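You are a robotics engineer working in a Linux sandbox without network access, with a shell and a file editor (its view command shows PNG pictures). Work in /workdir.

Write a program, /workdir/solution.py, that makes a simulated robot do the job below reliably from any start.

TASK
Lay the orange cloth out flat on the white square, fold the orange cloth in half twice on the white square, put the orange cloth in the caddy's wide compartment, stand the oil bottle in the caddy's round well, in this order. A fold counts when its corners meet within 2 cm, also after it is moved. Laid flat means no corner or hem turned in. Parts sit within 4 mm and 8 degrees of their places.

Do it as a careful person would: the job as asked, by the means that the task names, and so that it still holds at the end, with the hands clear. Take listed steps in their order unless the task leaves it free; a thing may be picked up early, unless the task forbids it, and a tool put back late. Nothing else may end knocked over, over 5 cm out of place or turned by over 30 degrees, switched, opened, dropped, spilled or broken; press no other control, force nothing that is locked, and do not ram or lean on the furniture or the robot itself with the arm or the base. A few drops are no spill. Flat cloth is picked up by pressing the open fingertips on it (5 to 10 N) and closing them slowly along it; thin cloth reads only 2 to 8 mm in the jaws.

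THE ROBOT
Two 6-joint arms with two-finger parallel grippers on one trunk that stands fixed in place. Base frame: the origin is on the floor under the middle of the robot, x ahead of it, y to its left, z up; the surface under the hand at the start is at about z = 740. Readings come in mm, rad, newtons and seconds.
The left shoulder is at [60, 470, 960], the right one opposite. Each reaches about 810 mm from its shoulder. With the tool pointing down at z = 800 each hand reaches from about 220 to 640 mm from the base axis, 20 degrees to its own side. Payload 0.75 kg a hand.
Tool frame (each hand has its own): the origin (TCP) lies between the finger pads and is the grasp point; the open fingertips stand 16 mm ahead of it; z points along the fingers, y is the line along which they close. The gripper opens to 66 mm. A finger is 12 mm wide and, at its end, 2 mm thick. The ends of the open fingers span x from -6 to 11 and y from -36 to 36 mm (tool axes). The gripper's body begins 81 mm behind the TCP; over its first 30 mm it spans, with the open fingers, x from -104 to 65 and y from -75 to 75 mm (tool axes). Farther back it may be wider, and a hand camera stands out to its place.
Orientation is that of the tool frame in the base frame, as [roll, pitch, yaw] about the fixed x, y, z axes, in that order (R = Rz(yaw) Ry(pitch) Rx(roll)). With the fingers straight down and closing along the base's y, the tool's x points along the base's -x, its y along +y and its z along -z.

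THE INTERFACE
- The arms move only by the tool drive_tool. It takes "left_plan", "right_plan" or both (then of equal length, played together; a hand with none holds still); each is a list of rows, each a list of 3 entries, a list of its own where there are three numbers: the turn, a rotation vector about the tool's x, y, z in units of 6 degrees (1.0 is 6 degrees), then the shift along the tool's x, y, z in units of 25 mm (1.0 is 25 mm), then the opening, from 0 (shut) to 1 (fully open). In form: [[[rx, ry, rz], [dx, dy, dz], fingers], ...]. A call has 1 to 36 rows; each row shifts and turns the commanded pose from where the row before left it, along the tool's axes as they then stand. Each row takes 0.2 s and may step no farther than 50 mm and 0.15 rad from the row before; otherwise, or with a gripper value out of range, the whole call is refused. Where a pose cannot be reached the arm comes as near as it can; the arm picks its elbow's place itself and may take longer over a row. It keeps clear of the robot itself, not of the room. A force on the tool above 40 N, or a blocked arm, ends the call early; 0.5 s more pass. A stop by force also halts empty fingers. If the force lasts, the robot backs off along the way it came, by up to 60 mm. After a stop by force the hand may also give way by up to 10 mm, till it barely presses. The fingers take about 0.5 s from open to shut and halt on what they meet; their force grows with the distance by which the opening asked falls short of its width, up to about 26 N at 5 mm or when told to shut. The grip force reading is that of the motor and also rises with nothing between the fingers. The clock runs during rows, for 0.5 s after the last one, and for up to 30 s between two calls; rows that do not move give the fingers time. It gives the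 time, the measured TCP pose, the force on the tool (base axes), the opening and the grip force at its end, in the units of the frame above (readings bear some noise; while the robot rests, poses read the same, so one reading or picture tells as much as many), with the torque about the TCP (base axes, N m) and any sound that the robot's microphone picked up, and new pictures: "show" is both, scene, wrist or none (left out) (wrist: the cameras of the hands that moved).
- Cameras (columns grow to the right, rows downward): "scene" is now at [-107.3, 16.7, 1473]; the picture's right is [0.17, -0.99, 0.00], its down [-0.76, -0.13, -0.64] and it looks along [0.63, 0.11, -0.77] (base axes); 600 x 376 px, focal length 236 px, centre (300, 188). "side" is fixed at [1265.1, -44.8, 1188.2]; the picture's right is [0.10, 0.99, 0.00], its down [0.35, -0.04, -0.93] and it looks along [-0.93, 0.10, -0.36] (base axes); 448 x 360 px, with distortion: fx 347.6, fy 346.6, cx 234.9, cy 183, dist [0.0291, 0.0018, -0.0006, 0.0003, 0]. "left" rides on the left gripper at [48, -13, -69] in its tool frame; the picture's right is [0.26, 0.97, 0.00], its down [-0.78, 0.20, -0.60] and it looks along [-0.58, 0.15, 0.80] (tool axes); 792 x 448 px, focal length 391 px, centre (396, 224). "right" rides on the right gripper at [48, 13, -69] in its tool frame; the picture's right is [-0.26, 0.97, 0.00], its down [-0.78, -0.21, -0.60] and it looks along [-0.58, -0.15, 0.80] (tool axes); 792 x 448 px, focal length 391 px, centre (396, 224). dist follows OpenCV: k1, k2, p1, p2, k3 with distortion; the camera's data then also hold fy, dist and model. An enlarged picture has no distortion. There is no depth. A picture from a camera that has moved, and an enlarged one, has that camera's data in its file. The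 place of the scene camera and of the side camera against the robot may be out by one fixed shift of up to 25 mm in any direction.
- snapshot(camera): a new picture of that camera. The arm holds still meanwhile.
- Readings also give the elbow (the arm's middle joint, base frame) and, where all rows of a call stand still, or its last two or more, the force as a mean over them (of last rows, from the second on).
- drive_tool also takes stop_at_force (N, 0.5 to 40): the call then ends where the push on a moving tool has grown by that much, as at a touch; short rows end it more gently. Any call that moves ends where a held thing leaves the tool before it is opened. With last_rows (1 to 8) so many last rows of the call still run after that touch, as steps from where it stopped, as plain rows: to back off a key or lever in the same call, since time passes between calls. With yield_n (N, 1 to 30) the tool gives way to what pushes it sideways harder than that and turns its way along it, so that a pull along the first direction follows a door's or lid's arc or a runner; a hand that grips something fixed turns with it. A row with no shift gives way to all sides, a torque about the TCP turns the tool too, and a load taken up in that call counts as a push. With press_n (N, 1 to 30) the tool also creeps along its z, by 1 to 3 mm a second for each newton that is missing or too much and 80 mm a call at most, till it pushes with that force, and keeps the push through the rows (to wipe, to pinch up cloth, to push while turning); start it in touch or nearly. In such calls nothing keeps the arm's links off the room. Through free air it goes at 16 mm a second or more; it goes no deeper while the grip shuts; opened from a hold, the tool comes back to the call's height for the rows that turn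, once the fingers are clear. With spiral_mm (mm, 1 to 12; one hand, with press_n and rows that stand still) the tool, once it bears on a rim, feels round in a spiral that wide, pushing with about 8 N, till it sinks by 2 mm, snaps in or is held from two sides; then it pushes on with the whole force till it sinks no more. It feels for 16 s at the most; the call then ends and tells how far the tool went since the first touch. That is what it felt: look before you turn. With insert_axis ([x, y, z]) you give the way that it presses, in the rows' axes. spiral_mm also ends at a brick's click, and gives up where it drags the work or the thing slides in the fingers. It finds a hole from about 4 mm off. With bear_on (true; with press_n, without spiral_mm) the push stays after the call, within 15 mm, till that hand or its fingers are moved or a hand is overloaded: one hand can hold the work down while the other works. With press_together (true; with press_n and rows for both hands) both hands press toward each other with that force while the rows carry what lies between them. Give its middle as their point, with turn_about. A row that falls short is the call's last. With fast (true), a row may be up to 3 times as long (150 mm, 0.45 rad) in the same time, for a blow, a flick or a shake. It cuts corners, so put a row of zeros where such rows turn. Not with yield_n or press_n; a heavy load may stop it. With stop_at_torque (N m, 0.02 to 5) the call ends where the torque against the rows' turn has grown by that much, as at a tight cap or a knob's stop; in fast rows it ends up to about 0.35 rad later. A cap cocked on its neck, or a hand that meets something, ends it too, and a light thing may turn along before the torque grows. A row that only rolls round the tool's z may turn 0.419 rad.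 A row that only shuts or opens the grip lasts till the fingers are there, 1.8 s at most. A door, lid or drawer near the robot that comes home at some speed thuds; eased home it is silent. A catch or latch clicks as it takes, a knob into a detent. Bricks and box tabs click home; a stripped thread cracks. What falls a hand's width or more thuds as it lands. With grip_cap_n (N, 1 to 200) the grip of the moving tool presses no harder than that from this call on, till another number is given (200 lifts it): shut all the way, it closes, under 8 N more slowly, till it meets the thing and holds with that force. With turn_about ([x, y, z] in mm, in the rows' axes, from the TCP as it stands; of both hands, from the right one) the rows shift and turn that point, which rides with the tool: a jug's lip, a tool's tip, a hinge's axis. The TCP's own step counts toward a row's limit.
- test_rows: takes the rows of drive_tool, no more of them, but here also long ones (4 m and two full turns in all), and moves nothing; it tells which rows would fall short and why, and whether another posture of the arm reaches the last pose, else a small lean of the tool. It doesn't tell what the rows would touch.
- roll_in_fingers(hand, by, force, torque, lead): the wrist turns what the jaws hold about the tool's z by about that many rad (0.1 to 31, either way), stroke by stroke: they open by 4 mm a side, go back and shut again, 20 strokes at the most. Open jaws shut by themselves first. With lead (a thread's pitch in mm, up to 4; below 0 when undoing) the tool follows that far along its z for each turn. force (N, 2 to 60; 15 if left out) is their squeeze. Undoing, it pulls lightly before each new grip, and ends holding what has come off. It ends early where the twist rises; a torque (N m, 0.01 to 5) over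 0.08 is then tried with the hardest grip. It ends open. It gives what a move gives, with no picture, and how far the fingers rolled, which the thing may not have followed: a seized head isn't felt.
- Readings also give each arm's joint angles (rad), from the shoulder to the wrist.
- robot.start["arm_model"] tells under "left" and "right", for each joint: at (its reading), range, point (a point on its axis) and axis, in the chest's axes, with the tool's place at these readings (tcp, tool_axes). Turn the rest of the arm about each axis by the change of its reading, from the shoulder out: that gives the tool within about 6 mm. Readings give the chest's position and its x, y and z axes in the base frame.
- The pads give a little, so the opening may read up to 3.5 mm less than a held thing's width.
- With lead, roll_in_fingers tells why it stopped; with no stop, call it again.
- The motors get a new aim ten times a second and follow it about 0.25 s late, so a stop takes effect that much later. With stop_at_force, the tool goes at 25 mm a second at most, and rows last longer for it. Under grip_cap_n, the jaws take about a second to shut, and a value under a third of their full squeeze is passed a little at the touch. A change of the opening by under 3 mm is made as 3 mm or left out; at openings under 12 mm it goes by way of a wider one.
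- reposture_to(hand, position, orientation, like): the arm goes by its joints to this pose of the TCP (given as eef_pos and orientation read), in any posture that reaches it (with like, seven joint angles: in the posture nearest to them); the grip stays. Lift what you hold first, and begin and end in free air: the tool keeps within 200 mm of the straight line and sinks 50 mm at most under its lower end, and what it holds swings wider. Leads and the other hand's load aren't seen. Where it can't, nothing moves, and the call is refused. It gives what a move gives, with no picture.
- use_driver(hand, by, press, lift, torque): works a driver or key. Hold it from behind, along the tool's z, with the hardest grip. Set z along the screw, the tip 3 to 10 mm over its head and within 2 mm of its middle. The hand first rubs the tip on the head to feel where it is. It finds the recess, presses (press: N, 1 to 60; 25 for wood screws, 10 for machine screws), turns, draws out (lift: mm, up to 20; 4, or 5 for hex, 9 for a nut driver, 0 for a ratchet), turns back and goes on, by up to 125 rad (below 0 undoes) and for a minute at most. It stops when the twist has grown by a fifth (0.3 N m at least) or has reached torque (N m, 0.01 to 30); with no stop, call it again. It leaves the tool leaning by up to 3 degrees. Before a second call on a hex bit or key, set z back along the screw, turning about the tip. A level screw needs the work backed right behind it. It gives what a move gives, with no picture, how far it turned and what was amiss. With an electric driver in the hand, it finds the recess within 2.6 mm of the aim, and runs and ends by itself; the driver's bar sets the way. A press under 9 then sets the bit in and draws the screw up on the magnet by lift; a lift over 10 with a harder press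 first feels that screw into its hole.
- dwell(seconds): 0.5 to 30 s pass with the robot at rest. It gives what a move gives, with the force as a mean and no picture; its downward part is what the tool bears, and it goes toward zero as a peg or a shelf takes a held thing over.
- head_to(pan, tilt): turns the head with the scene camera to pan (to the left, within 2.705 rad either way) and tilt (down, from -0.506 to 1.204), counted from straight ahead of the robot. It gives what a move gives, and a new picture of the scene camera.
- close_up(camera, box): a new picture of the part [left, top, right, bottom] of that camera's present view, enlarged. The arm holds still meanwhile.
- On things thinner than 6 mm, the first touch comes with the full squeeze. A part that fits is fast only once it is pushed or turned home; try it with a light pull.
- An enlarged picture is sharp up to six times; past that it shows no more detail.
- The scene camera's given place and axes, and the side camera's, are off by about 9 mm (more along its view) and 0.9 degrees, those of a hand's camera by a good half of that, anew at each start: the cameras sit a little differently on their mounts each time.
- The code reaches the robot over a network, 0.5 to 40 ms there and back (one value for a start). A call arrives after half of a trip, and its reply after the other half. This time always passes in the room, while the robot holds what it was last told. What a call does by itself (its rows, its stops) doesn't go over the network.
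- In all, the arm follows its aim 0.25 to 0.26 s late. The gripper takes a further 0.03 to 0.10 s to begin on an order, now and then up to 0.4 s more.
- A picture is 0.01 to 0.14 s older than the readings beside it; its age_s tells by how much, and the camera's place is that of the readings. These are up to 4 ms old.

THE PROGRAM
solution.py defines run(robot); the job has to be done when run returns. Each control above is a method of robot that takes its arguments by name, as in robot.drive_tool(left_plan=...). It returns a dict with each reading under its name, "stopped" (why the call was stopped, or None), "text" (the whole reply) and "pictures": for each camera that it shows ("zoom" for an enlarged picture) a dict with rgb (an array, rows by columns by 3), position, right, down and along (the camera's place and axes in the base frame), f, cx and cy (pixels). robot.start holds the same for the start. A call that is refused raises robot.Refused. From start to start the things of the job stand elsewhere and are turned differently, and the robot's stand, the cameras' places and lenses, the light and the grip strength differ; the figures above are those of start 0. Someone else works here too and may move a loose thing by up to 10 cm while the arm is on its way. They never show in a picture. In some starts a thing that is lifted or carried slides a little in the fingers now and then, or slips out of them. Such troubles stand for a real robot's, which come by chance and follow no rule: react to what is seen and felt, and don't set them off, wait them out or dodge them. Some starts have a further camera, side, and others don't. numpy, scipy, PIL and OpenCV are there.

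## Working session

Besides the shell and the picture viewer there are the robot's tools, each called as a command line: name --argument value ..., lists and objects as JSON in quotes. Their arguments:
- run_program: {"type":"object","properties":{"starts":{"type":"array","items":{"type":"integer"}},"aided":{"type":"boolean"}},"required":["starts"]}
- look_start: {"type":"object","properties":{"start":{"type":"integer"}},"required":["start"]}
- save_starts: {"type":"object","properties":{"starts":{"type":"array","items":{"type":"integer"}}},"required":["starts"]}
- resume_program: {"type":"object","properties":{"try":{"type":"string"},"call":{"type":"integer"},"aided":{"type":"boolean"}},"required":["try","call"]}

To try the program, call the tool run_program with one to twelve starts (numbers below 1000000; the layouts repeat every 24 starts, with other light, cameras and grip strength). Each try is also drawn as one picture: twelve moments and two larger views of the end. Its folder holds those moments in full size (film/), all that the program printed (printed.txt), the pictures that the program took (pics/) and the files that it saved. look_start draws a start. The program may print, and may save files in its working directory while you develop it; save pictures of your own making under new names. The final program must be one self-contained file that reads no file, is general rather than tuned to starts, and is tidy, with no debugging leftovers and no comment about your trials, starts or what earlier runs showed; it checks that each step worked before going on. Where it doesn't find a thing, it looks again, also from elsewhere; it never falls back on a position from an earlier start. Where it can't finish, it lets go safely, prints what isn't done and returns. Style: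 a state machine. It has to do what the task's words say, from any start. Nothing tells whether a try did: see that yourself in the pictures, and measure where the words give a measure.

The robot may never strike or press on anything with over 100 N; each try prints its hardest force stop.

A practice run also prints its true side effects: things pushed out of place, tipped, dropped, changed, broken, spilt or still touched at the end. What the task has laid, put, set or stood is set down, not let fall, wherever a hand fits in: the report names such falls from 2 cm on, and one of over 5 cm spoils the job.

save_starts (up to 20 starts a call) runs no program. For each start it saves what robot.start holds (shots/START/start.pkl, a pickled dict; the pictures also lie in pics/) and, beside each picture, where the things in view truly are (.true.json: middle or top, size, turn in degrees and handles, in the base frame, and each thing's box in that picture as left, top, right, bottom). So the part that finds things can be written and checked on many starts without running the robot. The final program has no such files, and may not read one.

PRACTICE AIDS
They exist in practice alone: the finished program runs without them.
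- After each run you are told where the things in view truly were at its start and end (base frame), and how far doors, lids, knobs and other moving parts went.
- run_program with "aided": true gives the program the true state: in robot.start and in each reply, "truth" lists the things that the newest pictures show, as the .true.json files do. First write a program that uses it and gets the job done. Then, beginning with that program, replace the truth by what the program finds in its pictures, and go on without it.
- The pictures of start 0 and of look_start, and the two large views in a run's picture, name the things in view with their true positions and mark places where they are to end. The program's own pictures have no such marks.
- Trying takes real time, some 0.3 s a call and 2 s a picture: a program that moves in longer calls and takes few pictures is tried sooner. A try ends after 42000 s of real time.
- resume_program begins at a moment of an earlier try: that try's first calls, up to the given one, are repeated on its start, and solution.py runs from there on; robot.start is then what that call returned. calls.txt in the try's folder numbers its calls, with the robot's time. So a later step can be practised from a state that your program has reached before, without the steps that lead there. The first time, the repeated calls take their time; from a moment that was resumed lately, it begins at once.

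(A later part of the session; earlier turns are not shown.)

```bash
cd /workdir; cat src/handling.py
```

```text
# ---------------------------------------------------------------- handling cloth

PRESS = 9.0  # newtons
SCOOP_LEAN = 0.75
CREEP = 1.4 * UP  # a row that doesn't move at all would wait for the fingers


class Pinch:
    """Where a hand is to pinch: the outer finger's spot, the way from it to the inner finger, and the opening.

    The inner finger stays put while the jaws shut, unless the pinch is centred. Partner is the other hand's place,
    and thickness is what the jaws read at least when they have a good hold.
    """

    def __init__(self, hand, outer, inward, opening, centred=False, partner=None, stance=None, thickness=1.45):
        self.hand, self.opening, self.centred, self.thickness = hand, opening, centred, thickness
        self.middle = outer + unit(inward) * opening / 2
        outward = heading(radial(hand, self.middle))
        utmost = self.middle + outward * (6.0 + max(0.0, outward @ unit(inward)) * opening / 2 * (not centred))
        self.stance = stance or level_attitude(hand, raised(utmost, TABLE), bearing(inward) + np.pi / 2, partner)
        if self.middle[0] < STAND_FRONT + 7 + 0.1 * abs(self.middle[1] - SHOULDER[hand][1]):
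            self.stance = None
        if self.stance:
            self.yaw, self.tilt = self.stance
            self.axes = attitude(self.yaw, self.tilt)
            self.sign = np.sign(self.axes[:2, 1] @ inward)
            self.line = self.sign * self.axes[:2, 1]
            self.askew = abs(float(cross2(self.line, unit(inward))))

    @classmethod
    def at_tip(cls, hand, tip, partner=None, opening=30.0):
        """A small bite of a tip, along its middle line; a larger one would crease it for good."""
        return cls(hand, tip.place - 2.0 * tip.inward, tip.inward, opening, partner=partner)

    @classmethod
    def along_hem(cls, hand, place, along, inside, inset, opening, centred=False):
        """A pleat across a hem, with both fingers on the cloth even where the jaws can't be set parallel to it."""
        across = turned(unit(along), np.pi / 2)
        across *= np.sign(across @ inside)
        pinch = cls(hand, place - opening / 2 * unit(along) + inset * across, along, opening, centred)
        if pinch.stance:
            pinch.middle = pinch.middle + across * max(0.0, pinch.askew * opening / 2 - 2.0)
        return pinch

    def touch(self):
        """The tool's tip when the fingers touch down."""
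        pad = np.clip(2.5 + 20 * self.tilt, -4.0, 9.0)
        return raised(self.middle - pad * self.axes[:2, 0], touch_height(self.axes))

    def face_about(self):
        """The same pinch with the hand turned by half a turn."""
        self.yaw, self.tilt, self.sign = wrapped(self.yaw + np.pi), -self.tilt, -self.sign
        self.axes = attitude(self.yaw, self.tilt)

    def rolled(self, angle):
        """The axes with the outer finger raised by this angle."""
        return spin(angle * raised(turned(self.line, np.pi / 2), 0.0)) @ self.axes

    def widen(self, more):
        self.opening += more
        if not self.centred:
            self.middle = self.middle + self.line * (more / 2 + 3.0)


def leant(axes, toward, angle):
    """The axes with the fingers swung toward a level direction."""
    return spin(angle * np.cross(-UP, raised(unit(toward[:2]), 0.0))) @ axes


def leaning(hand, tip, yaw, toward, angle):
    """Axes that lean by up to this angle: less where the arm's reach would bring the gripper down to the table."""
    for part in np.linspace(1, 0, 11):
        axes = leant(attitude(yaw), toward, part * angle)
        if -within_reach(hand, tip, axes)[2, 2] > np.cos(0.87):
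            break
    return axes


def touch_height(axes):
    return TABLE + 0.5 + 9.0 * norm(axes[:2, 2])


class Handler:
    """The hands' moves with the cloth."""

    def __init__(self, arms):
        self.arms = arms
        self.held = {}

    def holds(self, *hands):
        return all(hand in self.held and 0.7 < self.arms.width(hand) < 14 for hand in hands)

    def hover(self, spots):
        """Steers the tips till they stand right above their spots. Gives the aims that this took."""
        aims = dict(spots)
        for _ in range(3):
            self.arms.move({hand: [(aim + 7 * UP,)] for hand, aim in aims.items()}, speed=60)
            off = {hand: raised(self.arms.pose(hand)[0] - spot, 0.0) for hand, spot in spots.items()}
            if max(map(norm, off.values())) < 0.9:
                break
            aims = {hand: aims[hand] - 0.8 * np.clip(off[hand], -6, 6) for hand in spots}
        return aims

    def press_on(self, spots):
        """From just above, sets each tip on its spot and presses. Gives the poses that keep up the push."""
        arms = self.arms
        arms.play({hand: [(spot + height * UP, arms.aim(hand)[1], arms.opening[hand], push)
                          for height, push in ((4.0, 0.0), (0.5, 0.0), (0.0, PRESS))] for hand, spot in spots.items()})
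        return {hand: (raised(spot, arms.pose(hand)[0][2] - 0.5), arms.aim(hand)[1]) for hand, spot in spots.items()}

    def shut_on(self, pinches):
        spots = {p.hand: p.touch() for p in pinches}
        poses, tracks = self.press_on(self.hover(spots) if pinches[0].centred else spots), {}
        for p in pinches:
            tip, axes = poses[p.hand]
            slide = 0.0 if p.centred else p.sign / 2
            tracks[p.hand] = [(tip + slide * (p.opening - width) * axes[:, 1] + CREEP * (0.5 - row % 2), axes, width, PRESS)
                              for row, width in enumerate((*np.linspace(p.opening, 13.0, 6)[1:], 0.0, 0.0), 1)]
            self.held[p.hand] = p
        self.arms.play(tracks)

    def pinch(self, pinches):
        """Presses the open fingertips on the cloth and shuts them. True if every hand then holds some."""
        arms = self.arms
        if not arms.move({p.hand: [(p.touch() + 80 * UP, p.axes, p.opening),
                                   (p.touch() + 40 * UP,), (p.touch() + 12 * UP,)] for p in pinches}):
            return False
        self.shut_on(pinches)
        missed = [p for p in pinches if arms.width(p.hand) < p.thickness]
        if missed:
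            for p in missed:
                p.widen(10.0)
            arms.move({p.hand: [(arms.aim(p.hand)[0] + UP, None, 20.0), (arms.aim(p.hand)[0] + 2 * UP, None, p.opening),
                                (arms.aim(p.hand)[0] + 20 * UP,), (p.touch() + 16 * UP,)] for p in missed})
            self.shut_on(missed)
        return self.holds(*(p.hand for p in pinches))

    def let_go(self, hands, sweep=(0.0, 0.0), floor=TABLE):
        """Opens the jaws close above the floor and lifts them; a sweep lays over the flap that stood in them."""
        arms, paths = self.arms, {}
        high = [hand for hand in hands if self.holds(hand) and arms.aim(hand)[0][2] > floor + 25]
        for nearer in (0.0, 0.2, 0.2) if high else ():
            places = {hand: arms.aim(hand)[0] + nearer * (SHOULDER[hand] - arms.aim(hand)[0]) for hand in high}
            if arms.move({hand: [(raised(place, floor + 18),)] for hand, place in places.items()}, speed=120):
                break
        for hand in hands:
            tip = arms.aim(hand)[0]
            away = tip + raised(sweep, 0.0)
            paths[hand] = [(tip + CREEP, None, 16.0), (tip, None, 16.0 if any(sweep) else 36.0),
                           (tip + CREEP,), (away,), (away + 45 * UP,)]
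            self.held.pop(hand, None)
        arms.move(paths, speed=110)

    def drag(self, strokes):
        """Presses the fingertips on the cloth and slides it: (from, to) for each hand. False if out of reach."""
        stances = {hand: level_attitude(hand, raised(max(ends, key=lambda p: norm(p - SHOULDER[hand][:2])), TABLE),
                                        radial(hand, ends[1]), strokes[OTHER[hand]][1]) for hand, ends in strokes.items()}
        if not all(stances.values()):
            return False
        arms = self.arms
        axes = {hand: attitude(*stance) for hand, stance in stances.items()}
        spots = {hand: raised(strokes[hand][0], touch_height(axes[hand])) for hand in strokes}
        if not arms.move({hand: [(spot + 70 * UP, axes[hand], 16.0), (spot + 12 * UP,)] for hand, spot in spots.items()}):
            return False
        poses = self.press_on(spots)
        lags = {hand: np.zeros(2) for hand in strokes}
        longest = max(norm(end - start) for start, end in strokes.values())
        for share in (min(1.0, 14.0 / longest), min(1.0, 30.0 / longest), 1.0):
            places = {hand: start + share * (end - start) for hand, (start, end) in strokes.items()}
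            if not arms.move({hand: [(raised(places[hand] - lags[hand], poses[hand][0][2]),)] for hand in strokes}, 70, PRESS):
                break
            lags = {hand: np.clip(arms.miss(hand)[:2], -12, 12) for hand in strokes}
        arms.move({hand: [(arms.aim(hand)[0] + 45 * UP,)] for hand in strokes}, speed=110)
        return True

    def stroke(self, pinches, steps):
        """The inner finger pins the cloth while the outer one goes through (opening, height above the cloth) steps."""
        arms = self.arms

        def pose(p, pin, width, lift):
            return pin + raised(-p.line * width / 2, lift / 2), p.rolled(lift / width), width

        pins = {p.hand: p.touch() + raised(p.line * p.opening / 2, 0.0) for p in pinches}
        starts = {p.hand: pose(p, pins[p.hand], *steps[0]) for p in pinches}
        if not arms.move({hand: [(tip + 70 * UP, axes, width), (tip + 35 * UP,), (tip + 12 * UP,)]
                          for hand, (tip, axes, width) in starts.items()}):
            return
        pressed = self.press_on({hand: start[0] for hand, start in starts.items()})
        arms.play({p.hand: [(*pose(p, pins[p.hand] + pressed[p.hand][0] - starts[p.hand][0], *step), PRESS)
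                            for step in steps[1:]] for p in pinches})
        arms.move({p.hand: [(arms.aim(p.hand)[0] + 50 * UP,)] for p in pinches}, speed=130)

    def smooth(self, pinches):
        """A pinch backward: the outer finger skims over the corner and unfolds what lies on top of it."""
        self.stroke(pinches, list(zip(np.linspace(13.0, FULL_OPEN, 9), np.linspace(2.6, 0.8, 9))))

    def slip_off(self, hands):
        """Opens the leaning jaws and draws them back off the cloth."""
        paths = {}
        for hand in hands:
            tip, axes = self.arms.aim(hand)
            paths[hand] = [(tip + CREEP, None, 16.0), (tip, None, 26.0), (tip - 25 * axes[:, 2], None, 30.0),
                           (tip - 40 * axes[:, 2] + 25 * UP,)]
            self.held.pop(hand, None)
        self.arms.move(paths, speed=110)

    @staticmethod
    def trail(length, travel, slack=20.0, last=6.0):
        """(distance, height) of a hand that lays hanging cloth down: level at first, so that its end trails."""
        laid = min(25 + slack, 0.3 * length)
        return [(0.0, length + slack), (travel - length + laid - 10, length - laid), (travel - 25, last + 12), (travel, last)]

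    def lay_kite(self, start, end):
        """Hangs the cloth from the right hand and draws it out on the table. True if the hand still holds it."""
        arms = self.arms
        tip, upright = arms.aim("right")[0], attitude(bearing(end - start) + np.pi / 2)
        arms.move({"right": [(raised(tip[:2] + 25 * self.held["right"].line, TABLE + 90),)]})
        if self.holds("right"):
            arms.move({"right": [(raised((tip[:2] + start) / 2, TABLE + 380), upright), (raised(start, TABLE + 445), upright)]})
            self.put_down({"right": [(raised(start + gone * unit(end - start), TABLE + height), upright)
                                     for gone, height in self.trail(392.0, norm(end - start), 32.0, 14.0)]})
        return self.holds("right")

    def put_down(self, paths, speed=200.0):
        self.arms.move(paths, speed=speed)

    def lay(self, start, end, length, span, ease=16.0, by_corners=False):
        """Both hands lift the cloth till it hangs by this length, stretch it across the way and lay it from start to end.

        Jaws that hold corners turn with them, which keeps the hem between them from rolling over, and end leaning.
        True if both hands still hold the cloth.
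        """
        arms = self.arms
        tips = {hand: arms.pose(hand)[0][:2] for hand in HANDS}
        middle, line = (tips["left"] + tips["right"]) / 2, tips["left"] - tips["right"]
        turn = wrapped(np.pi / 2 - bearing(line))
        yaws = {hand: radial(hand, tips[hand]) + wrapped(bearing(arms.aim(hand)[1][:2, 1]) - np.pi / 2 - radial(hand, tips[hand]))
                for hand in HANDS}
        way = np.sign(end[0] - start[0])
        twists = {hand: by_corners * (0.7 * way * SIDE[hand] - wrapped(yaws[hand] - bearing(line), np.pi)) for hand in HANDS}

        def waypoint(hand, place, height, share, width, twisted=0.0):
            half = SIDE[hand] * width / 2 * heading(bearing(line) + share * turn)
            tip = raised(place + half, TABLE + height)
            yaw = yaws[hand] + share * turn + twisted * twists[hand]
            yaw = np.clip(yaw, radial(hand, tip) - 2.6, radial(hand, tip) + 2.6)
            return tip, attitude(yaw, lean_from(place - half, tip, yaw))

        arms.move({hand: [(raised(tips[hand] - SIDE[hand] * ease / 2 * unit(line), TABLE + 45),)] for hand in HANDS})
        if not self.holds(*HANDS):
            return False
        lift, down = {}, {}
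        for hand in HANDS:
            lift[hand] = [waypoint(hand, middle + share * (start - middle), np.interp(share, [0.0, 0.8], [90.0, length + 35]),
                                   share, norm(line) - ease, share / 2) for share in np.linspace(0, 1, 6)]
            lift[hand].append(waypoint(hand, start, length + 35, 1.0, span, 0.5))
            down[hand] = [waypoint(hand, start + gone * unit(end - start), height, 1.0, span, twisted)
                          for (gone, height), twisted in zip(self.trail(length, norm(end - start)), (0.5, 0.7, 1.0, 1.0))]
            tip, axes = down[hand][-1]
            yaw = bearing(axes[:2, 1]) - np.pi / 2
            if by_corners:
                inward = heading(-SIDE[hand] * (2.0 if way > 0 else 0.6))
                ends = [tip + raised([-way * back, 0], up) for (tip, _), back, up in zip(down[hand][-2:], (35, 14), (55, 26))]
                down[hand][-2:] = [(tip, leaning(hand, tip, yaw, inward, lean)) for tip, lean in zip(ends, (0.6, 0.8))]
                continue
            stance = extension(hand, tip, axes) > WRIST_REACH and level_attitude(hand, raised(tip, TABLE), yaw)
            if stance:
                axes = attitude(*stance) @ spin(np.pi * UP * (abs(wrapped(stance[0] - yaw)) > np.pi / 2))
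            down[hand][-2:] = [(tip + 9 * norm(axes[:2, 2]) * UP, axes) for tip, _ in down[hand][-2:]]
        arms.move(lift)
        self.put_down(down)
        return self.holds(*HANDS)

    def fan(self, target):
        """The left hand carries its end of a strip's spine over to the other end, and lets go there.

        It first peels the strip back along the diagonal, then circles the spine's middle, so the flap is never slack.
        Held high, the flap doesn't drag the lower half along. At last the fingers lean toward the flap, so that its
        two layers lie as they will once they are free.
        """
        arms = self.arms
        start = arms.pose("left")[0][:2]
        along = unit(target - start)
        across = turned(along, np.pi / 2)
        pivot = (start + target) / 2 - 17 * across
        yaw = wrapped(bearing(arms.aim("left")[1][:2, 1]) - np.pi / 2)

        def mirrored(angle, height, share=1.0, lean=0.0):
            normal = turned(along, angle)
            place = start + 2 * share * normal * ((pivot - start) @ normal)
            tip = raised(place - (share == 1) * unit(place - pivot) * max(height - 35, 0) ** 1.5 / 14, TABLE + height)
            return tip, leaning("left", tip, yaw - share * (np.pi - 2 * angle), turned(across, 2 * angle), lean)

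        peel = [mirrored(np.pi / 4, height, share) for share, height in ((0.15, 35.0), (0.5, 75.0), (1.0, 55.0))]
        circle = [mirrored(angle, np.interp(angle, [0.0, 0.05, 0.55, np.pi / 4], [15.0, 65.0, 65.0, 55.0]),
                           lean=np.interp(angle, [np.pi / 8, np.pi / 4], [0.7, 0.0]))
                  for angle in (*np.linspace(np.pi / 4, 0, 9)[1:-1], 0.05, 0.0)]
        arms.move({"left": peel + circle}, speed=110)
        self.slip_off(["left"])

    def scoop(self, place, inward, depth, rise):
        """The left hand leans till its lower finger slides under a fold, and shuts on the fold.

        That finger lifts the fold by rise, and on to the other one; an upper finger that came down would drag the top
        layer back. The smaller the rise, the surer is the hold.
        """
        arms, opening = self.arms, min(36.0 + 1.25 * rise, 46.0)
        axes = leant(attitude(bearing(inward) + np.pi / 2), inward, SCOOP_LEAN)
        axes = within_reach("left", raised(place, TABLE + 12), axes)
        to_middle = axes[:, 1] * np.sign(axes[2, 1]) * opening / 2

        def tip(gone, height):
            return raised(place + gone * inward, TABLE + 1.6 + height) + to_middle

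        if not arms.move({"left": [(tip(-30, 110), axes, opening), (tip(-30, 70),), (tip(-22, 25),), (tip(-18, 10),)]}):
            return
        level = (self.press_on({"left": tip(-16, 0)})["left"][0] - tip(-16, 0))[2] + 1.0
        arms.move({"left": [(tip(-16, level + 0.5),), (tip(depth, level),)]}, speed=45)
        gone, level = depth + 0.4 * rise, level + rise
        arms.move({"left": [(tip(gone, level),)]}, speed=45)
        travels = (opening - 5) * np.array([0.16, 0.32, 0.48, 0.64, 0.8, 1.0, 1.0])
        arms.play({"left": [(tip(gone + 0.34 * travel, level + 0.3 * travel) + CREEP * (row % 2), axes,
                             (opening - travel) * (row < 6), 0.0) for row, travel in enumerate(travels, 1)]})
        self.held["left"] = None
```

```bash
cd /workdir; cat src/job_flat.py; cat src/r44.py src/r28.py; cat build.sh final.sh mk.sh seq.sh v.sh xv.sh
```

```text
    # ------------------------------------------------------------ states that lay the cloth flat

    def survey(self):
        """Looks at the free cloth and picks the next step from how open it lies."""
        self.done = [False] * len(self.STEPS)
        self.park(wide=False)
        cloth = self.see_cloth()
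        if cloth is None:
            return self.search_cloth
        sheet = Sheet(cloth)
        slack = 1.0 + 0.1 * np.clip(self.spent["lay"] - 4, 0, 4)
        turned_in = sheet.cuts > TURNED_IN * slack
        curl = {k: sheet.cuts[k] / CURLED[k] for k in NEAR}
        if self.lies_spread():
            rounds, before, self.cuts = self.spent["smooth"], self.cuts, sheet.cuts
            self.flaps = [k for k in range(4) if turned_in[k] and (rounds <= 1 or sheet.cuts[k] < before[k] - 3)
                          or rounds == 0 and (k in FAR or curl[k] > 1)]
            if self.flaps and self.spend("smooth", 4):
                return self.smooth_corners
        slack += 0.25 * np.clip(self.wear[list(FAR)].mean() - 1, 0, 1)  # one more lay would bring worn corners near
        if not turned_in.any() and max(curl.values()) < slack ** 2 and self.lies_open(1.9):
            if self.lies_open(slack) and self.lies_on_square():
                self.done[0] = True
                return self.fold_once
            if self.spend("tug", 2):
                return self.tug
        if cloth.area > 0.58 * CLOTH ** 2 and self.spent["hem"] < (6 if cloth.area > 0.85 * CLOTH ** 2 else 3):
            return self.take_hem
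        return self.take_tip

    def lies_spread(self):
        """Whether nothing but corners is turned in."""
        sheet = Sheet(self.cloth)
        return self.cloth.area > 0.93 * CLOTH ** 2 and sheet.fill > 0.94 and max(sheet.waviness) < 30

    def lies_open(self, slack):
        """Whether the outline is a full rectangle with straight sides."""
        sheet = Sheet(self.cloth)
        return (self.cloth.area > (1.02 - 0.035 * slack) * CLOTH ** 2 and sheet.fill > 1 - 0.015 * slack
                and max(sheet.waviness) < 9 * slack and abs(sheet.sides[0] - sheet.sides[2]) < 12 * slack)

    def lies_on_square(self):
        return np.abs(self.cloth.points - self.square).max() < SQUARE / 2 + 1 and abs(Sheet(self.cloth).yaw) < 0.13

    def flat_place(self):
        """Where the open cloth is best laid: on the square, as near to the hands' common reach as that allows."""
        return self.square + np.clip([470.0, 0.0] - self.square, [-22, -18], [22, 18])

    def corner_pinches(self, sheet, pair, insets, opening):
        """For the left and the right corner of a pair, as far as insets names them and the hands reach them."""
        pinches = [Pinch(hand, sheet.corners[k] + insets[k] * sheet.inward[k], sheet.inward[k], opening, partner=sheet.corners[other])
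                   for hand, k, other in zip(HANDS, pair, pair[::-1]) if k in insets]
        pinches = [pinch for pinch in pinches if self.on_table(pinch)]
        if pinches:
            self.park([hand for hand in HANDS if hand not in (pinch.hand for pinch in pinches)], wide=False)
        return pinches

    def smooth_corners(self):
        """A corner that has been pinched stays folded over until a finger has pressed it flat."""
        sheet = Sheet(self.cloth)
        insets = {k: max(-3.0, min(2 * sheet.gaps[k] - 42, sheet.gaps[k] - 4)) for k in self.flaps}
        for pair in (NEAR, FAR):
            pinches = self.corner_pinches(sheet, pair, insets, FULL_OPEN)
            if pinches:
                self.handler.smooth(pinches)
        return self.survey

    def slide_to(self, place):
        """Two fingertips near the leading corners slide the open cloth to a place and pull it straight."""
        sheet = Sheet(self.cloth)
        ahead = 1.0 if place[0] > sheet.middle[0] else -1.0
        for behind, inside in ((32.0, 18.0), (45.0, 15.0), (60.0, 13.0), (80.0, 13.0), (110.0, 13.0)):
            strokes = {}
            for hand, index in zip(HANDS, FAR if ahead > 0 else NEAR):
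                inset = np.array([ahead * behind, SIDE[hand] * inside])
                goal = place + np.array([ahead * np.mean(sheet.sides[::2]), SIDE[hand] * (sheet.sides[2 - int(ahead)] + 8)]) / 2
                strokes[hand] = (sheet.corners[index] - turned(inset, sheet.yaw), goal - inset)
            if self.handler.drag(strokes):
                return True
        return False

    def tug(self):
        return self.survey if self.slide_to(self.flat_place()) else self.take_hem

    def take_tip(self):
        """The right hand takes the likeliest corner and draws the cloth out by it."""
        self.park()
        cloth = self.see_cloth()
        if cloth is None:
            return self.search_cloth
        tips = [(corner_odds(self.view, cloth, tip) + self.random.uniform(0.0, 0.3), tip) for tip in cloth.tips]
        tips += [(-9.0, Tip(point, unit(cloth.middle - point))) for point in cloth.points[::20]]
        choices = []
        for odds, tip in tips:
            pinch = Pinch.at_tip("right", tip, opening=30.0 + 8.0 * min(self.spent["miss"], 2))
            if self.on_table(pinch):
                again = any(norm(tip.place - spot) < 50 for spot in self.just_held)
                choices.append((odds - 0.5 * pinch.tilt - 2.0 * pinch.askew - 2.5 * again, pinch))
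        self.just_held, self.spent["hem"] = [], 0
        if not choices:
            return self.fetch
        return self.draw_out(max(choices, key=lambda choice: choice[0])[1])

    def draw_out(self, pinch):
        start = np.array([max(335.0, self.square[0] - 225), min(self.square[1] + 240, 175.0)])
        if self.handler.pinch([pinch]) and self.handler.lay_kite(start, start + 540 * heading(-1.36)):
            self.spent["miss"] = self.spent["tail"] = self.spent["apex"] = 0
            return self.take_tail
        self.spent["miss"] += 1
        self.handler.let_go(["right"])
        return self.take_tip

    def search_cloth(self):
        """Cloth that the scene camera doesn't show on the table is looked for in the caddy, and with the hands' cameras."""
        if not self.spend("search", 4):
            return None
        self.park()
        if self.see_cloth():
            return self.survey
        spots = covered_floor(self.see_caddy(), self.well, self.caddy_yaw) if self.find_caddy() else []
        if spots:
            return self.bring(Pinch("left", np.mean(spots, 0) - [0, 20], [0, 1], 40.0), 190.0)
        for hand, offset in (("left", (0, 100)), ("right", (-100, -250)), ("right", (100, -350))):
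            self.cloth = orange_outline(self.look_down(hand, self.square + offset, 0.0, TABLE + 300, 0.55), self.square)
            self.park([hand])
            if self.cloth:
                return self.fetch
        return None

    def fetch(self):
        """Cloth with no tip in the right hand's reach is taken anywhere by its edge, with either hand."""
        cloth = self.cloth
        pinches = [Pinch(hand, point, cloth.middle - point, 40.0) for point in cloth.points[::10] for hand in HANDS]
        pinches = [pinch for pinch in pinches if self.on_table(pinch)]
        if not pinches or not self.spend("fetch", 4):
            return None
        return self.bring(min(pinches, key=lambda pinch: pinch.tilt + pinch.askew + abs(pinch.middle[1]) / 500), 40.0)

    def bring(self, pinch, height):
        """Takes the cloth by this pinch to where both hands reach it."""
        if pinch.stance and self.handler.pinch([pinch]):
            self.arms.move({pinch.hand: [(raised(pinch.middle, TABLE + height),), (np.array([400.0, -60.0, TABLE + height]),)]})
        self.handler.let_go([pinch.hand])
        return self.take_tip

    def drop_anchor(self):
        self.just_held = [self.arms.pose("right")[0][:2]]
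        self.handler.let_go(list(self.handler.held) or ["right"])
        return self.take_tip

    def take_tail(self):
        """The left hand takes the hem near the far end; stretched between the hands, the cloth hangs as a triangle."""
        cloth = self.see_cloth()
        if cloth is None:
            return self.drop_anchor
        anchor = self.arms.pose("right")[0][:2]
        reaches = np.linalg.norm(cloth.points - anchor, axis=1)
        index = int(np.argmax(reaches))
        tail, choices = cloth.points[index], []
        for way in (1, -1):
            steps = int(np.clip(cloth.edge_from(index, way)[2] - 26, 46, 80) / Outline.STEP)
            before, spot, after = cloth.points[(index + way * steps + np.array([-9, 0, 9])) % len(reaches)]
            pinch = Pinch.along_hem("left", spot, way * (after - before), turned(after - before, np.pi / 2), 9.0, 36.0)
            spread = abs(cross2(unit(spot - tail), unit(anchor - tail)))
            if self.on_table(pinch) and spread > 0.4:
                choices.append((min(spread, 0.75) + steps / 100 - 0.2 * pinch.tilt, pinch))
        if not choices or reaches.max() < 352 - 14 * min(self.spent["short"], 3):
            self.spent["short"] += 1
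            return self.drop_anchor
        if not self.handler.pinch([max(choices, key=lambda choice: choice[0])[1]]):
            self.handler.let_go(["left"])
            self.park(["left"])
            return self.take_tail if self.spend("tail", 3) else self.drop_anchor
        span = norm(self.arms.pose("left")[0][:2] - anchor) + 5
        start = np.array([max(275.0, self.square[0] - 275), min(self.square[1] + 185, 175.0) - span / 2])
        if not self.handler.lay(start, start + [335, 0], 240.0, span):
            self.handler.let_go(HANDS)
            return self.survey
        self.handler.let_go(["left"])
        return self.take_apex

    def take_apex(self):
        """The triangle's apex is a neighbour of the held corner; by these two the cloth hangs open."""
        self.park(["left"], wide=False)
        cloth = self.see_cloth()
        if cloth is None or not self.handler.holds("right"):
            return self.drop_anchor
        anchor = self.arms.pose("right")[0][:2]
        apex = cloth.farthest(cloth.points @ heading(np.pi + 0.25))
        pinch = Pinch.at_tip("left", apex, anchor)
        if not (self.on_table(pinch) and 205 < norm(apex.place - anchor) < 335):
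            return self.drop_anchor
        if not self.handler.pinch([pinch]):
            self.handler.let_go(["left"])
            return self.take_apex if self.spend("apex", 3) else self.drop_anchor
        self.wear = self.wear.mean() + np.array([1, 0, 0, 1])
        return self.lay_toward

    def take_hem(self):
        """Both hands take the two soundest neighbouring corners of the roughly spread cloth, to turn it over by them.

        What was tucked under then lies on top. Corners that have been held stay curled up a little. That does no harm
        at the far hem, which is folded inside, so the last lay is one away from the robot, by the near corners.
        """
        sheet, choices = Sheet(self.cloth), []
        is_spread = self.lies_spread()
        tips = sheet.tips
        if is_spread:
            tips = [Tip(corner + gap * inward, inward) if cut > TURNED_IN else tip
                    for tip, corner, inward, gap, cut in zip(tips, sheet.corners, sheet.inward, sheet.gaps, sheet.cuts)]
        flaws = 6.0 * np.maximum(sheet.skews - 0.06, 0.0) + np.clip(sheet.cuts - TURNED_IN, 0.0, 9.0) / 3
        for pair, liking in ((NEAR, 0.7 * is_spread), (FAR, 0.0), ((2, 3), -0.4), ((0, 1), -0.4)):
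            left, right = (tips[k] for k in pair)
            line = left.place - right.place
            pinches = [Pinch.at_tip("left", left, right.place), Pinch.at_tip("right", right, left.place)]
            clean = left.cornerness + right.cornerness
            if (all(map(self.on_table, pinches)) and 205 < norm(line) < 335 and unit(line)[1] > -0.25
                    and (clean > 1.2 or self.cloth.area > 0.75 * CLOTH ** 2)):
                again = sum(norm(tip.place - spot) < 60 for tip in (left, right) for spot in self.just_held)
                value = liking - flaws[list(pair)].sum() - max(280 - norm(line), 0) / 20 - sum(0.2 * p.tilt + p.askew for p in pinches)
                wear = self.wear[[pair[1], (pair[0] + 2) % 4, (pair[1] + 2) % 4, pair[0]]] + [1, 0, 0, 1]
                value -= 0.3 * np.clip(wear[[0, 3] if pair == FAR else [1, 2]] - 1, 0, 2).sum()
                if not is_spread:
                    value += 0.3 * clean - 0.2 * again + self.random.uniform(0, 0.4)
                choices.append((value, pair, pinches, wear))
        if not choices:
            return self.take_tip
        self.spent["hem"] += 1
        _, pair, pinches, wear = max(choices, key=lambda choice: choice[0])
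        if not self.handler.pinch(pinches):
            self.handler.let_go(HANDS)
            return self.survey
        self.wear = wear
        return self.lay_toward if pair == FAR else self.lay_away

    def held_span(self):
        """How far apart the hands have to be to stretch the hem between them."""
        span = norm(self.arms.pose("left")[0] - self.arms.pose("right")[0])
        return span + np.clip(276 - span, 3, 16)

    def farthest(self, reach):
        """How far ahead both hands get with the held hem, when each stays within this reach of its shoulder."""
        aside = SHOULDER["left"][1] + abs(self.flat_place()[1]) - self.held_span() / 2
        return SHOULDER["left"][0] + np.sqrt(reach ** 2 - aside ** 2)

    def lay_toward(self):
        end = max(np.clip(self.square[0] - 155, 287.0, 315.0), self.square[0] - TABLE_FRONT + 35)
        return self.lay_open(min(end + 375, self.farthest(745.0)), end)

    def lay_away(self):
        nearest = max(STAND_FRONT + 30, self.square[0] - TABLE_FRONT - 20)
        end = min(max(self.flat_place()[0] + CLOTH / 2, nearest + 345), self.farthest(705.0))
        self.wear = self.wear[[1, 0, 3, 2]]
        return self.lay_open(max(end - 375, nearest), end)

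    def lay_open(self, start, end):
        """Hung by two corners, the cloth falls open; it is laid down so that the free hem trails."""
        y = self.flat_place()[1]
        laid = self.handler.lay(np.array([start, y]), np.array([end, y]), 288.0, self.held_span(), by_corners=True)
        self.just_held = [self.arms.pose(hand)[0][:2] for hand in HANDS]
        if laid:
            self.handler.slip_off(HANDS)
        else:
            self.handler.let_go(HANDS)
        self.spent["lay"] += 1
        self.spent["tug"] = self.spent["smooth"] = 0
        return self.survey
class Exp5(Exp):
    def look_beside(self, place):
        v = super().look_beside(place); self.keep('corner_w0', v, None, self.t); print('   SEEN', corner_spread(v, place, Sheet(self.cloth).yaw)); return v
    def check_quarter(self):
        return Dev.check_quarter(self)
    def check_stowed(self):
        s = super().check_stowed(); A = self.arms
        if self.done[2] and self.t:
            K = TC(self)[:, :2].mean(0)
            for n, (back, h, tilt) in enumerate(((52, 52, 0.0), (30, 55, -0.25))):
                tip = raised(K - [0, back], TABLE + h)
                A.move({'left': [(raised(tip, TABLE + 190), attitude(np.pi / 2, tilt), FULL_OPEN)] * (n == 0) + [(tip, attitude(np.pi / 2, tilt))]}); A.rest(['left'], show='wrist')
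                self.keep(f'caddy_w{n}', self.eyes.close_up('left', self.eyes.wrist('left'), raised(rectangle(K + [-7, 12], (110, 120)), TABLE)), None, self.t)
        return s
def run(robot):
    J = begin(robot, Exp5); A = J.arms; state = J.survey if getattr(robot, "flat", False) else J.take_tip
    while state and (A.last['time_s'] < 520 or J.done[0]):
        state = step(J, state)
    print('END', state, A.last['time_s'], J.done)
def rel(J, tag):
    if not J.t or not hasattr(J, 'ids'): return
    C = TC(J); print('REL', tag, {n: (C[k] - C[J.ids['Br']]).round().astype(int).tolist() for n, k in J.ids.items() if n != 'Br'}, 'max', int(max(norm(C[i] - C[j]) for i in range(4) for j in range(i))))
class Exp(Dev):
    def fold_once(self):
        C = TC(self); r = np.argsort(C[:, 1])[:2]; l = np.argsort(C[:, 1])[2:]; r = r[np.argsort(C[r, 0])]; l = l[np.argsort(C[l, 0])]
        self.ids = dict(Br=r[0], Tr=r[1], Tl=l[1], Bl=l[0]); return super().fold_once()
    def spread(self):
        super().spread(); rel(self, self.tag)
    def fold_twice(self):
        self.tag = 'check_half'; return super().fold_twice()
    def check_quarter(self):
        s = super().check_quarter()
        if self.cloth is not None:
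            sh = Sheet(self.cloth); self.zoom('quarter_z', sh.middle, (200, 230))
        return s
def run(robot):
    J = begin(robot, Exp); A = J.arms; state = J.survey if getattr(robot, "flat", False) else J.take_tip
    while state and (A.last['time_s'] < 400 or J.done[0]):
        state = step(J, state)
    print('END', state, A.last['time_s'], J.done)
#!/bin/sh
cd /workdir; cat src/base.py src/vision.py src/cloth.py src/things.py src/handling.py src/grip.py src/job_look.py src/job_flat.py src/job_fold.py src/job_bottle.py src/exp_common.py src/e4.py "$@" > solution.py; python3 -m py_compile solution.py
#!/bin/sh
cd /workdir; cat src/base.py src/vision.py src/cloth.py src/things.py src/handling.py src/grip.py src/job_look.py src/job_flat.py src/job_fold.py src/job_bottle.py src/main.py > solution.py; python3 -m py_compile solution.py
#!/bin/sh
# mk.sh RUN_FOLDER src/rN.py : builds a resume program with that run's calibration
cd /workdir; echo "ST = $(grep -m1 STATE runs/$1/log.txt | cut -c7-)" > /tmp/st.py; shift; ./build.sh /tmp/st.py "$@"
#!/bin/sh
cd /workdir; for k in $(ls runs | grep ^$1 | sed "s/$1_start//" | sort -n); do echo -n "$k: "; grep '^##\|SEEN\|SPREAD\|^END\|STOP.*limit' runs/$1_start$k/log.txt | awk '/^##/{printf "%s@%d ", $2, $3} /SPREAD/{$1="";$2=""; gsub(/ /,""); printf "%s ", $0} /SEEN/{printf "SEEN%d ", $2} /STOP/{printf "FORCE "} /^END/{printf "END"}' | sed 's/take_//g; s/find_square@[0-9]* //; s/survey@[0-9]* //g; s/_corners//g; s/fold_twice@[0-9]* half\[[0-9,]*\]//g; s/pat_corner@[0-9]* pat_corner\[[0-9,]*\]//g; s/lay_toward@[0-9]*/TOW/g; s/lay_away@[0-9]*/AWAY/g; s/tail@[0-9]*/t/g; s/check_//g'; echo; tail -n 2 runs/$1_start$k/printed.txt | cut -c1-200; done
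v () 
{ 
    echo "OPEN=$1; INSET=$2; OFF=dict(left=$3, right=$4)" > /tmp/v.py;
    ./mk.sh 018_start0 src/x1.py /tmp/v.py src/r27.py
}
#!/bin/sh
# xv.sh "dict(...)" : fan/scoop variant on 050_start34:161 (strip)
cd /workdir; echo "IDS=[2,3,0,1]; SPINE=(434.8,-97.2); INSET=${INSET:-16.}; VAR=$1" > /tmp/v.py; ./mk.sh 050_start34 /tmp/v.py src/x5.py
```

```bash
cd /workdir; cat an72.py; cat an73.py; cat src/e4.py; cat src/exp_common.py; cat lib.py; python3 an72.py
```

```text
# an72.py RUNS: strip error vs quarter spread
import re,glob,sys,numpy as np
rows=[]
for r in sys.argv[1:]:
    for D in sorted(glob.glob(f'runs/{r}_start*/')):
        L=open(D+'log.txt').read()
        for m in re.finditer(r'## fold_once (\S+) call (\d+)',L):
            post=L[m.end():]; nx=post.find('## fold_once'); post=post[:nx] if nx>0 else post
            h=re.search(r'REL check_half (\{.*?\})',post); q=re.search(r'REL check_quarter (\{.*?\}) max (\d+)',post)
            if not h or not q: continue
            h=eval(h.group(1)); Q=eval(q.group(1)); R=np.array(h['Tr']); Lf=np.array(h['Tl'])-h['Bl']; s=re.search(r'REL check_stowed .*? max (\d+)',post)
            rows.append((max(np.linalg.norm(R[:2]),np.linalg.norm(Lf[:2])),f'{r}/{D[14:-1]}:{m.group(2)}',R,Lf,Q,int(q.group(2)),s and s.group(1)))
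rows.sort(key=lambda r:r[0])
for e,n,R,Lf,Q,q,s in rows: print('%2d %-11s R%-13s L%-13s q%3d s%-4s'%(e,n,R,Lf,q,s), ' '.join(k+str(v).replace(' ','') for k,v in Q.items()) if q>20 else '')
# an73.py RUNS: the hang of fold 1 vs the strip error
from lib import *
import re
rows=[]
for r in sys.argv[1:]:
    for D in sorted(glob.glob(f'runs/{r}_start*/')):
        L=open(D+'log.txt').read()
        for m in re.finditer(r'## fold_once (\S+) call (\d+)',L):
            pre=L[:m.start()]; post=L[m.end():]; nx=post.find('## pat_c'); post=post[:nx]
            h=re.search(r'REL check_half (\{.*?\})',post)
            if not h or '## survey' in post: continue
            h=eval(h.group(1)); R=np.array(h['Tr']); Lf=np.array(h['Tl'])-h['Bl']
            lk=re.findall(r'LOOK (\d+) survey area \S+ (\[\[.*?\]\])',pre)[-1]; C=np.array(eval(lk[1]),float)
            o=np.argsort(C[:,1]); r_,l_=o[:2],o[2:]; r_=r_[np.argsort(C[r_,0])]; l_=l_[np.argsort(C[l_,0])]; ids=[r_[0],r_[1],l_[0],l_[1]]
            n=int(re.search(r'LOOK (\d+) hang',post).group(1)); v,d=load(D+f'v{n:02d}_hang.pkl'); H=np.array(d['truth']['own_corners'])+np.r_[d['dS'],0]
            P=[d['hands'][k][0] for k in ('right','right','left','left')]
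            rel=[H[i]-p for i,p in zip(ids,P)]; wd=(norm(C[ids[0]]-C[ids[2]])+norm(C[ids[1]]-C[ids[3]]))/2
            rows.append((max(norm(R[:2]),norm(Lf[:2])),f'{r}/{D[14:-1]}:{n}',R,Lf,rel,norm(P[0]-P[2]),wd,C[ids,2]-741,v))
rows.sort(key=lambda r:r[0]); f=lambda a:'(%3d,%3d,%4d)'%tuple(a)
for e,n,R,Lf,rel,sp,wd,z,v in rows: print('%2d %-10s R(%3d,%3d) L(%3d,%3d) Br%s Tr%s Bl%s Tl%s slack%3d z%s'%(e,n,*R[:2],*Lf[:2],*map(f,rel),wd-sp,z.astype(int)))
ims=[]
for r in eval(__import__("os").environ.get("SEL","rows[:6]+rows[-24:]")):
    im=cv2.resize(np.ascontiguousarray(r[-1].rgb.astype(np.uint8)[...,::-1]),None,fx=.55,fy=.55,interpolation=cv2.INTER_AREA); cv2.putText(im,'%s %d'%(r[1],r[0]),(2,14),0,.5,(255,0,0),1); ims.append(im)
sheet(ims,6)

import inspect
def chain(n=2):
    names = [f.function for f in inspect.stack(0)[2:9] if f.function not in ('move', 'play', 'rest', 'step', 'run', '<dictcomp>', 'wrapped_put')]
    return '<'.join(names[:n])
class Dev(Job):
    n = 0; tag = ''; t = None; dS = np.zeros(2)
    def __init__(self, robot):
        super().__init__(robot); A = self.arms; H = self.handler; play = A.play; put = H.put_down
        def logged(tracks, **k):
            ok = play(tracks, **k); who = chain()
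            if not who.startswith(('park', 'shots', 'step_aside', 'let_go')) or not ok:
                print(f"  {who:24s}{'' if ok else ' CUT'} t={A.last['time_s']:.1f}" + ''.join(f" | {h[0]} {A.pose(h)[0]} lag{A.miss(h)} F{np.round(A.last[h + '_contact_force']).astype(int)} w{A.width(h)}" for h in tracks))
            return ok
        def wrapped_put(*a, **k):
            self.hang(); return put(*a, **k)
        pinch = H.pinch
        def logged_pinch(ps, **k):
            C = TC(self) if self.t else None
            print('  PINCH', [(p.hand[0], p.middle.round().tolist(), 'yaw %.2f tilt %.2f askew %.2f op %d' % (p.yaw, p.tilt, p.askew, p.opening), C is not None and int(np.linalg.norm(C[:, :2] - (p.middle - p.line * (p.opening / 2 - 2)), axis=1).min())) for p in ps])
            return pinch(ps, **k)
        A.play, H.put_down, H.pinch = logged, wrapped_put, logged_pinch
    def hang(self):
        A = self.arms; hs = [h for h in HANDS if h in self.handler.held]
        if not hs: return
        P = np.mean([A.pose(h)[0] for h in hs], 0); z = P[2]
        v = self.eyes.scene(np.vstack([raised(rectangle(P, (240, 380)), TABLE), raised(rectangle(P, (60, 380)), z + 30)]))
        self.t = truth(self.robot.seen); self.keep('hang', v, None, self.t)
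        if self.t: print('   hand->corners', {h: np.linalg.norm(TC(self) - A.pose(h)[0], axis=1).round().astype(int).tolist() for h in hs})
    def see_cloth(self):
        o = super().see_cloth(); self.t = truth(self.robot.seen)
        self.keep(self.tag, self.view, o, self.t)
        if o is not None and (o.area > .7 * 9e4 or self.tag.startswith('check')):
            s = Sheet(o); print('   sheet sides', s.sides, 'fill %.3f' % s.fill, 'gaps', s.gaps, 'cuts', s.cuts, 'wav', np.array(s.waviness), 'yaw %.2f' % s.yaw, 'mid', s.middle - self.square)
        if self.t and self.tag.startswith('check'): self.spread()
        return o
    def spread(self):
        C = TC(self); print('   SPREAD', self.tag, sorted(int(norm(C[i] - C[j])) for i in range(4) for j in range(i)))
    def see_caddy(self):
        v = super().see_caddy(); self.keep('caddy_' + self.tag, v, None, truth(self.robot.seen))
        if self.well is not None: print('   well', self.well - self.square, 'yaw %.2f' % self.caddy_yaw, 'covered', len(covered_floor(v, self.well, self.caddy_yaw)))
        return v
    def watch_grip(self):
        ok = super().watch_grip(); v = self.eyes.wrist('left'); g = self.grip; foot = g.foot(*self.arms.pose('left')); b = truth(self.arms.last, 'oil bottle')
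        print('   GRIP foot', foot, ok, 'changed', g.offset - g.first[0], 'swing %.2f' % (g.tilt - g.first[1]), 'well_error', g.well_error, b and {k: b[k] for k in b if k in ('top', 'middle', 'centre')}); self.keep('grip', v, None, None); return ok
    def check_stowed(self):
        s = super().check_stowed(); self.look_caddy(); return s
    def look_caddy(self):
        M = self.well - WELL_TO_COMPARTMENT * heading(self.caddy_yaw)
        v = self.eyes.scene(raised(rectangle(M, (280, 300)), 760)); self.t = truth(self.robot.seen); self.keep('stowed', v, None, self.t); self.spread()
    def keep(self, tag, v, o, t):
        self.n += 1
        print('LOOK', self.n, tag, 'area %.2f' % (o.area / 9e4) if o else None, t and np.array(t['own_corners']).astype(int).tolist(), t and (t['lies_open'], t['top_z']), 'real %d' % (time.time() - T0))
        pickle.dump(dict(rgb=v.rgb.astype(np.uint8), position=v.position, right=v.axes[:, 0], down=v.axes[:, 1], along=v.axes[:, 2], f=v.f, cx=v.centre[0] + .5, cy=v.centre[1] + .5, square=self.square, truth=t, hands={h: (*self.arms.pose(h), self.arms.width(h)) for h in HANDS}, dS=self.dS, well=self.well, caddy_yaw=self.caddy_yaw), open(f'v{self.n:02d}_{tag}.pkl', 'wb'))
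        im = np.ascontiguousarray(v.rgb.astype(np.uint8)[..., ::-1])
        if o:
            cv2.polylines(im, [v.project(raised(o.points, 741.5)).round().astype(np.int32)], True, (255, 0, 0), 1)
            for p in o.tips:
                u = v.project(raised(p.place, 741.5)).astype(int); cv2.putText(im, '%d/%.1f' % (np.degrees(p.angle), p.cornerness), tuple(u), 0, .4, (0, 90, 0), 1)
        if t:
            for k, c in enumerate(t['own_corners']):
                cv2.circle(im, tuple(v.project(np.array(c) + np.r_[self.dS, 0]).astype(int)), 3, (0, 0, 255), -1)
        cv2.imwrite(f'a{self.n:02d}_{tag}.jpg', im)
    def zoom(self, tag, P, r):
        v = self.eyes.scene(raised(rectangle(P, r), TABLE)); self.keep(tag, v, None, self.t)
    def wrist_view(self, tag, hand):
        self.arms.rest([hand], show='wrist'); self.keep(tag, self.eyes.wrist(hand), None, self.t)

class Spy:
    def __init__(self, robot):
        self.r = robot; self.start = robot.start; self.Refused = robot.Refused; self.seen = robot.start; self.calls = 0
    def __getattr__(self, name):
        def call(**k):
            r = getattr(self.r, name)(**k); self.calls += 1
            if name == 'close_up' or r.get('pictures'): self.seen = r
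            if r.get('stopped') or 'out of reach' in r['text']: print('  STOP', name, r.get('stopped'), [l for l in r['text'].split('\n') if 'out of reach' in l])
            for l in r['text'].split('\n'):
                if 'sound' in l or 'hear' in l or 'microphone' in l: print('  SOUND', l)
            return r
        return call

def begin(robot, cls=Dev):
    J = cls(Spy(robot)); A = J.arms; state = J.find_square
    while state == J.find_square: state = step(J, state)
    S = J.square; t = truth(robot.start, 'white square')
    J.dS = S - np.array(t['top'][:2]) if t else np.zeros(2); print('dS', J.dS)
    print('STATE', dict(square=S.tolist(), dS=J.dS.tolist(), offsets={h: A.offsets[h].round(5).tolist() for h in HANDS}, mount={h: J.eyes.mount[h].round(5).tolist() for h in HANDS}, pos=J.eyes.whole.position.tolist(), axes=J.eyes.whole.axes.tolist()))
    J.var = int(round(robot.start['left_eef_pos'][0] * 10))
    return J

def TC(J): return np.array(J.t['own_corners']) + np.r_[J.dS, 0]
def step(J, state):
    J.tag = state.__name__; print('##', J.tag, J.arms.last['time_s'], 'call', J.robot.calls); return state()

def restore(robot, st, cls=Dev):
    J = cls(Spy(robot)); A = J.arms
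    J.square, J.dS = np.array(st['square']), np.array(st['dS'])
    for h in HANDS:
        A.offsets[h] = np.array(st['offsets'][h]); J.eyes.mount[h] = np.array(st['mount'][h]); A.aims[h] = A.pose(h)
    J.eyes.whole = View(robot.snapshot(camera='scene')['pictures']['scene']).placed(np.array(st['pos']), np.array(st['axes']))
    J.var = 0
    return J

import time, pickle, builtins
_LOG = open('log.txt', 'w')
def print(*a):
    builtins.print(*a, file=_LOG, flush=True)
T0 = time.time()
np.set_printoptions(precision=1, suppress=True, linewidth=200)
def log(A, tag):
    s = f"{tag:10s} t={A.last['time_s']:.1f} real={time.time()-T0:.0f}"
    for h in HANDS:
        s += f" | {h[0]} aim{A.aim[h][0]} got{A.read(h)[0]} F{A.force(h)} w{A.width(h)}"
    print(s)
def truth(r, name='orange cloth'):
    for t in r.get('truth') or []:
        if t['name'] == name: return t
def proj(c, P):
    d = np.asarray(P, float) - c['position']
    return np.stack([c['cx'] + c['f'] * (d @ c['right']) / (d @ c['along']), c['cy'] + c['f'] * (d @ c['down']) / (d @ c['along'])], -1)
def zoom(robot, name, cam, P, r):
    uv = proj(cam, P); k = cam['f'] * r / ((np.asarray(P) - cam['position']) @ cam['along'])
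    H, W = cam['rgb'].shape[:2]
    rep = robot.close_up(camera=name, box=[int(max(0, uv[0] - k)), int(max(0, uv[1] - k)), int(min(W, uv[0] + k)), int(min(H, uv[1] + k))])
    t = truth(rep)
    if t: print('   cloth', t.get('own_corners'), t.get('lies_open'), t.get('top_z'), {k: v for k, v in t.items() if k not in ('own_corners','lies_open','top_z','name','corners')})
    return rep
import pickle,glob,sys
exec(open('/workdir/src/base.py').read()+open('/workdir/src/vision.py').read()+open('/workdir/src/cloth.py').read()+open('/workdir/src/things.py').read())
np.set_printoptions(precision=1,suppress=True,linewidth=200)
def load(f):
    d=pickle.load(open(f,'rb')); return View(d),d
def rect(v,c,size,z,k=2.0):
    g=np.stack(np.meshgrid(np.arange(size[0]/2,-size[0]/2,-1/k),np.arange(size[1]/2,-size[1]/2,-1/k),indexing='ij'),-1)+c
    p=v.project(raised(g,z)).astype(np.float32)
    return cv2.remap(v.rgb,p[...,0],p[...,1],cv2.INTER_LINEAR).astype(np.uint8)[...,::-1].copy()
def sheet(ims,c,out='/workdir/pics/m.png'):
    h=max(i.shape[0] for i in ims); w=max(i.shape[1] for i in ims)
    W=np.zeros((h*((len(ims)+c-1)//c),w*c,3),np.uint8)
    for k,i in enumerate(ims): W[k//c*h:k//c*h+i.shape[0],k%c*w:k%c*w+i.shape[1]]=i
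    cv2.imwrite(out,W)
def tru(d,name):
    return next((t for t in d['truth'] or [] if name in t['name']),None)
```

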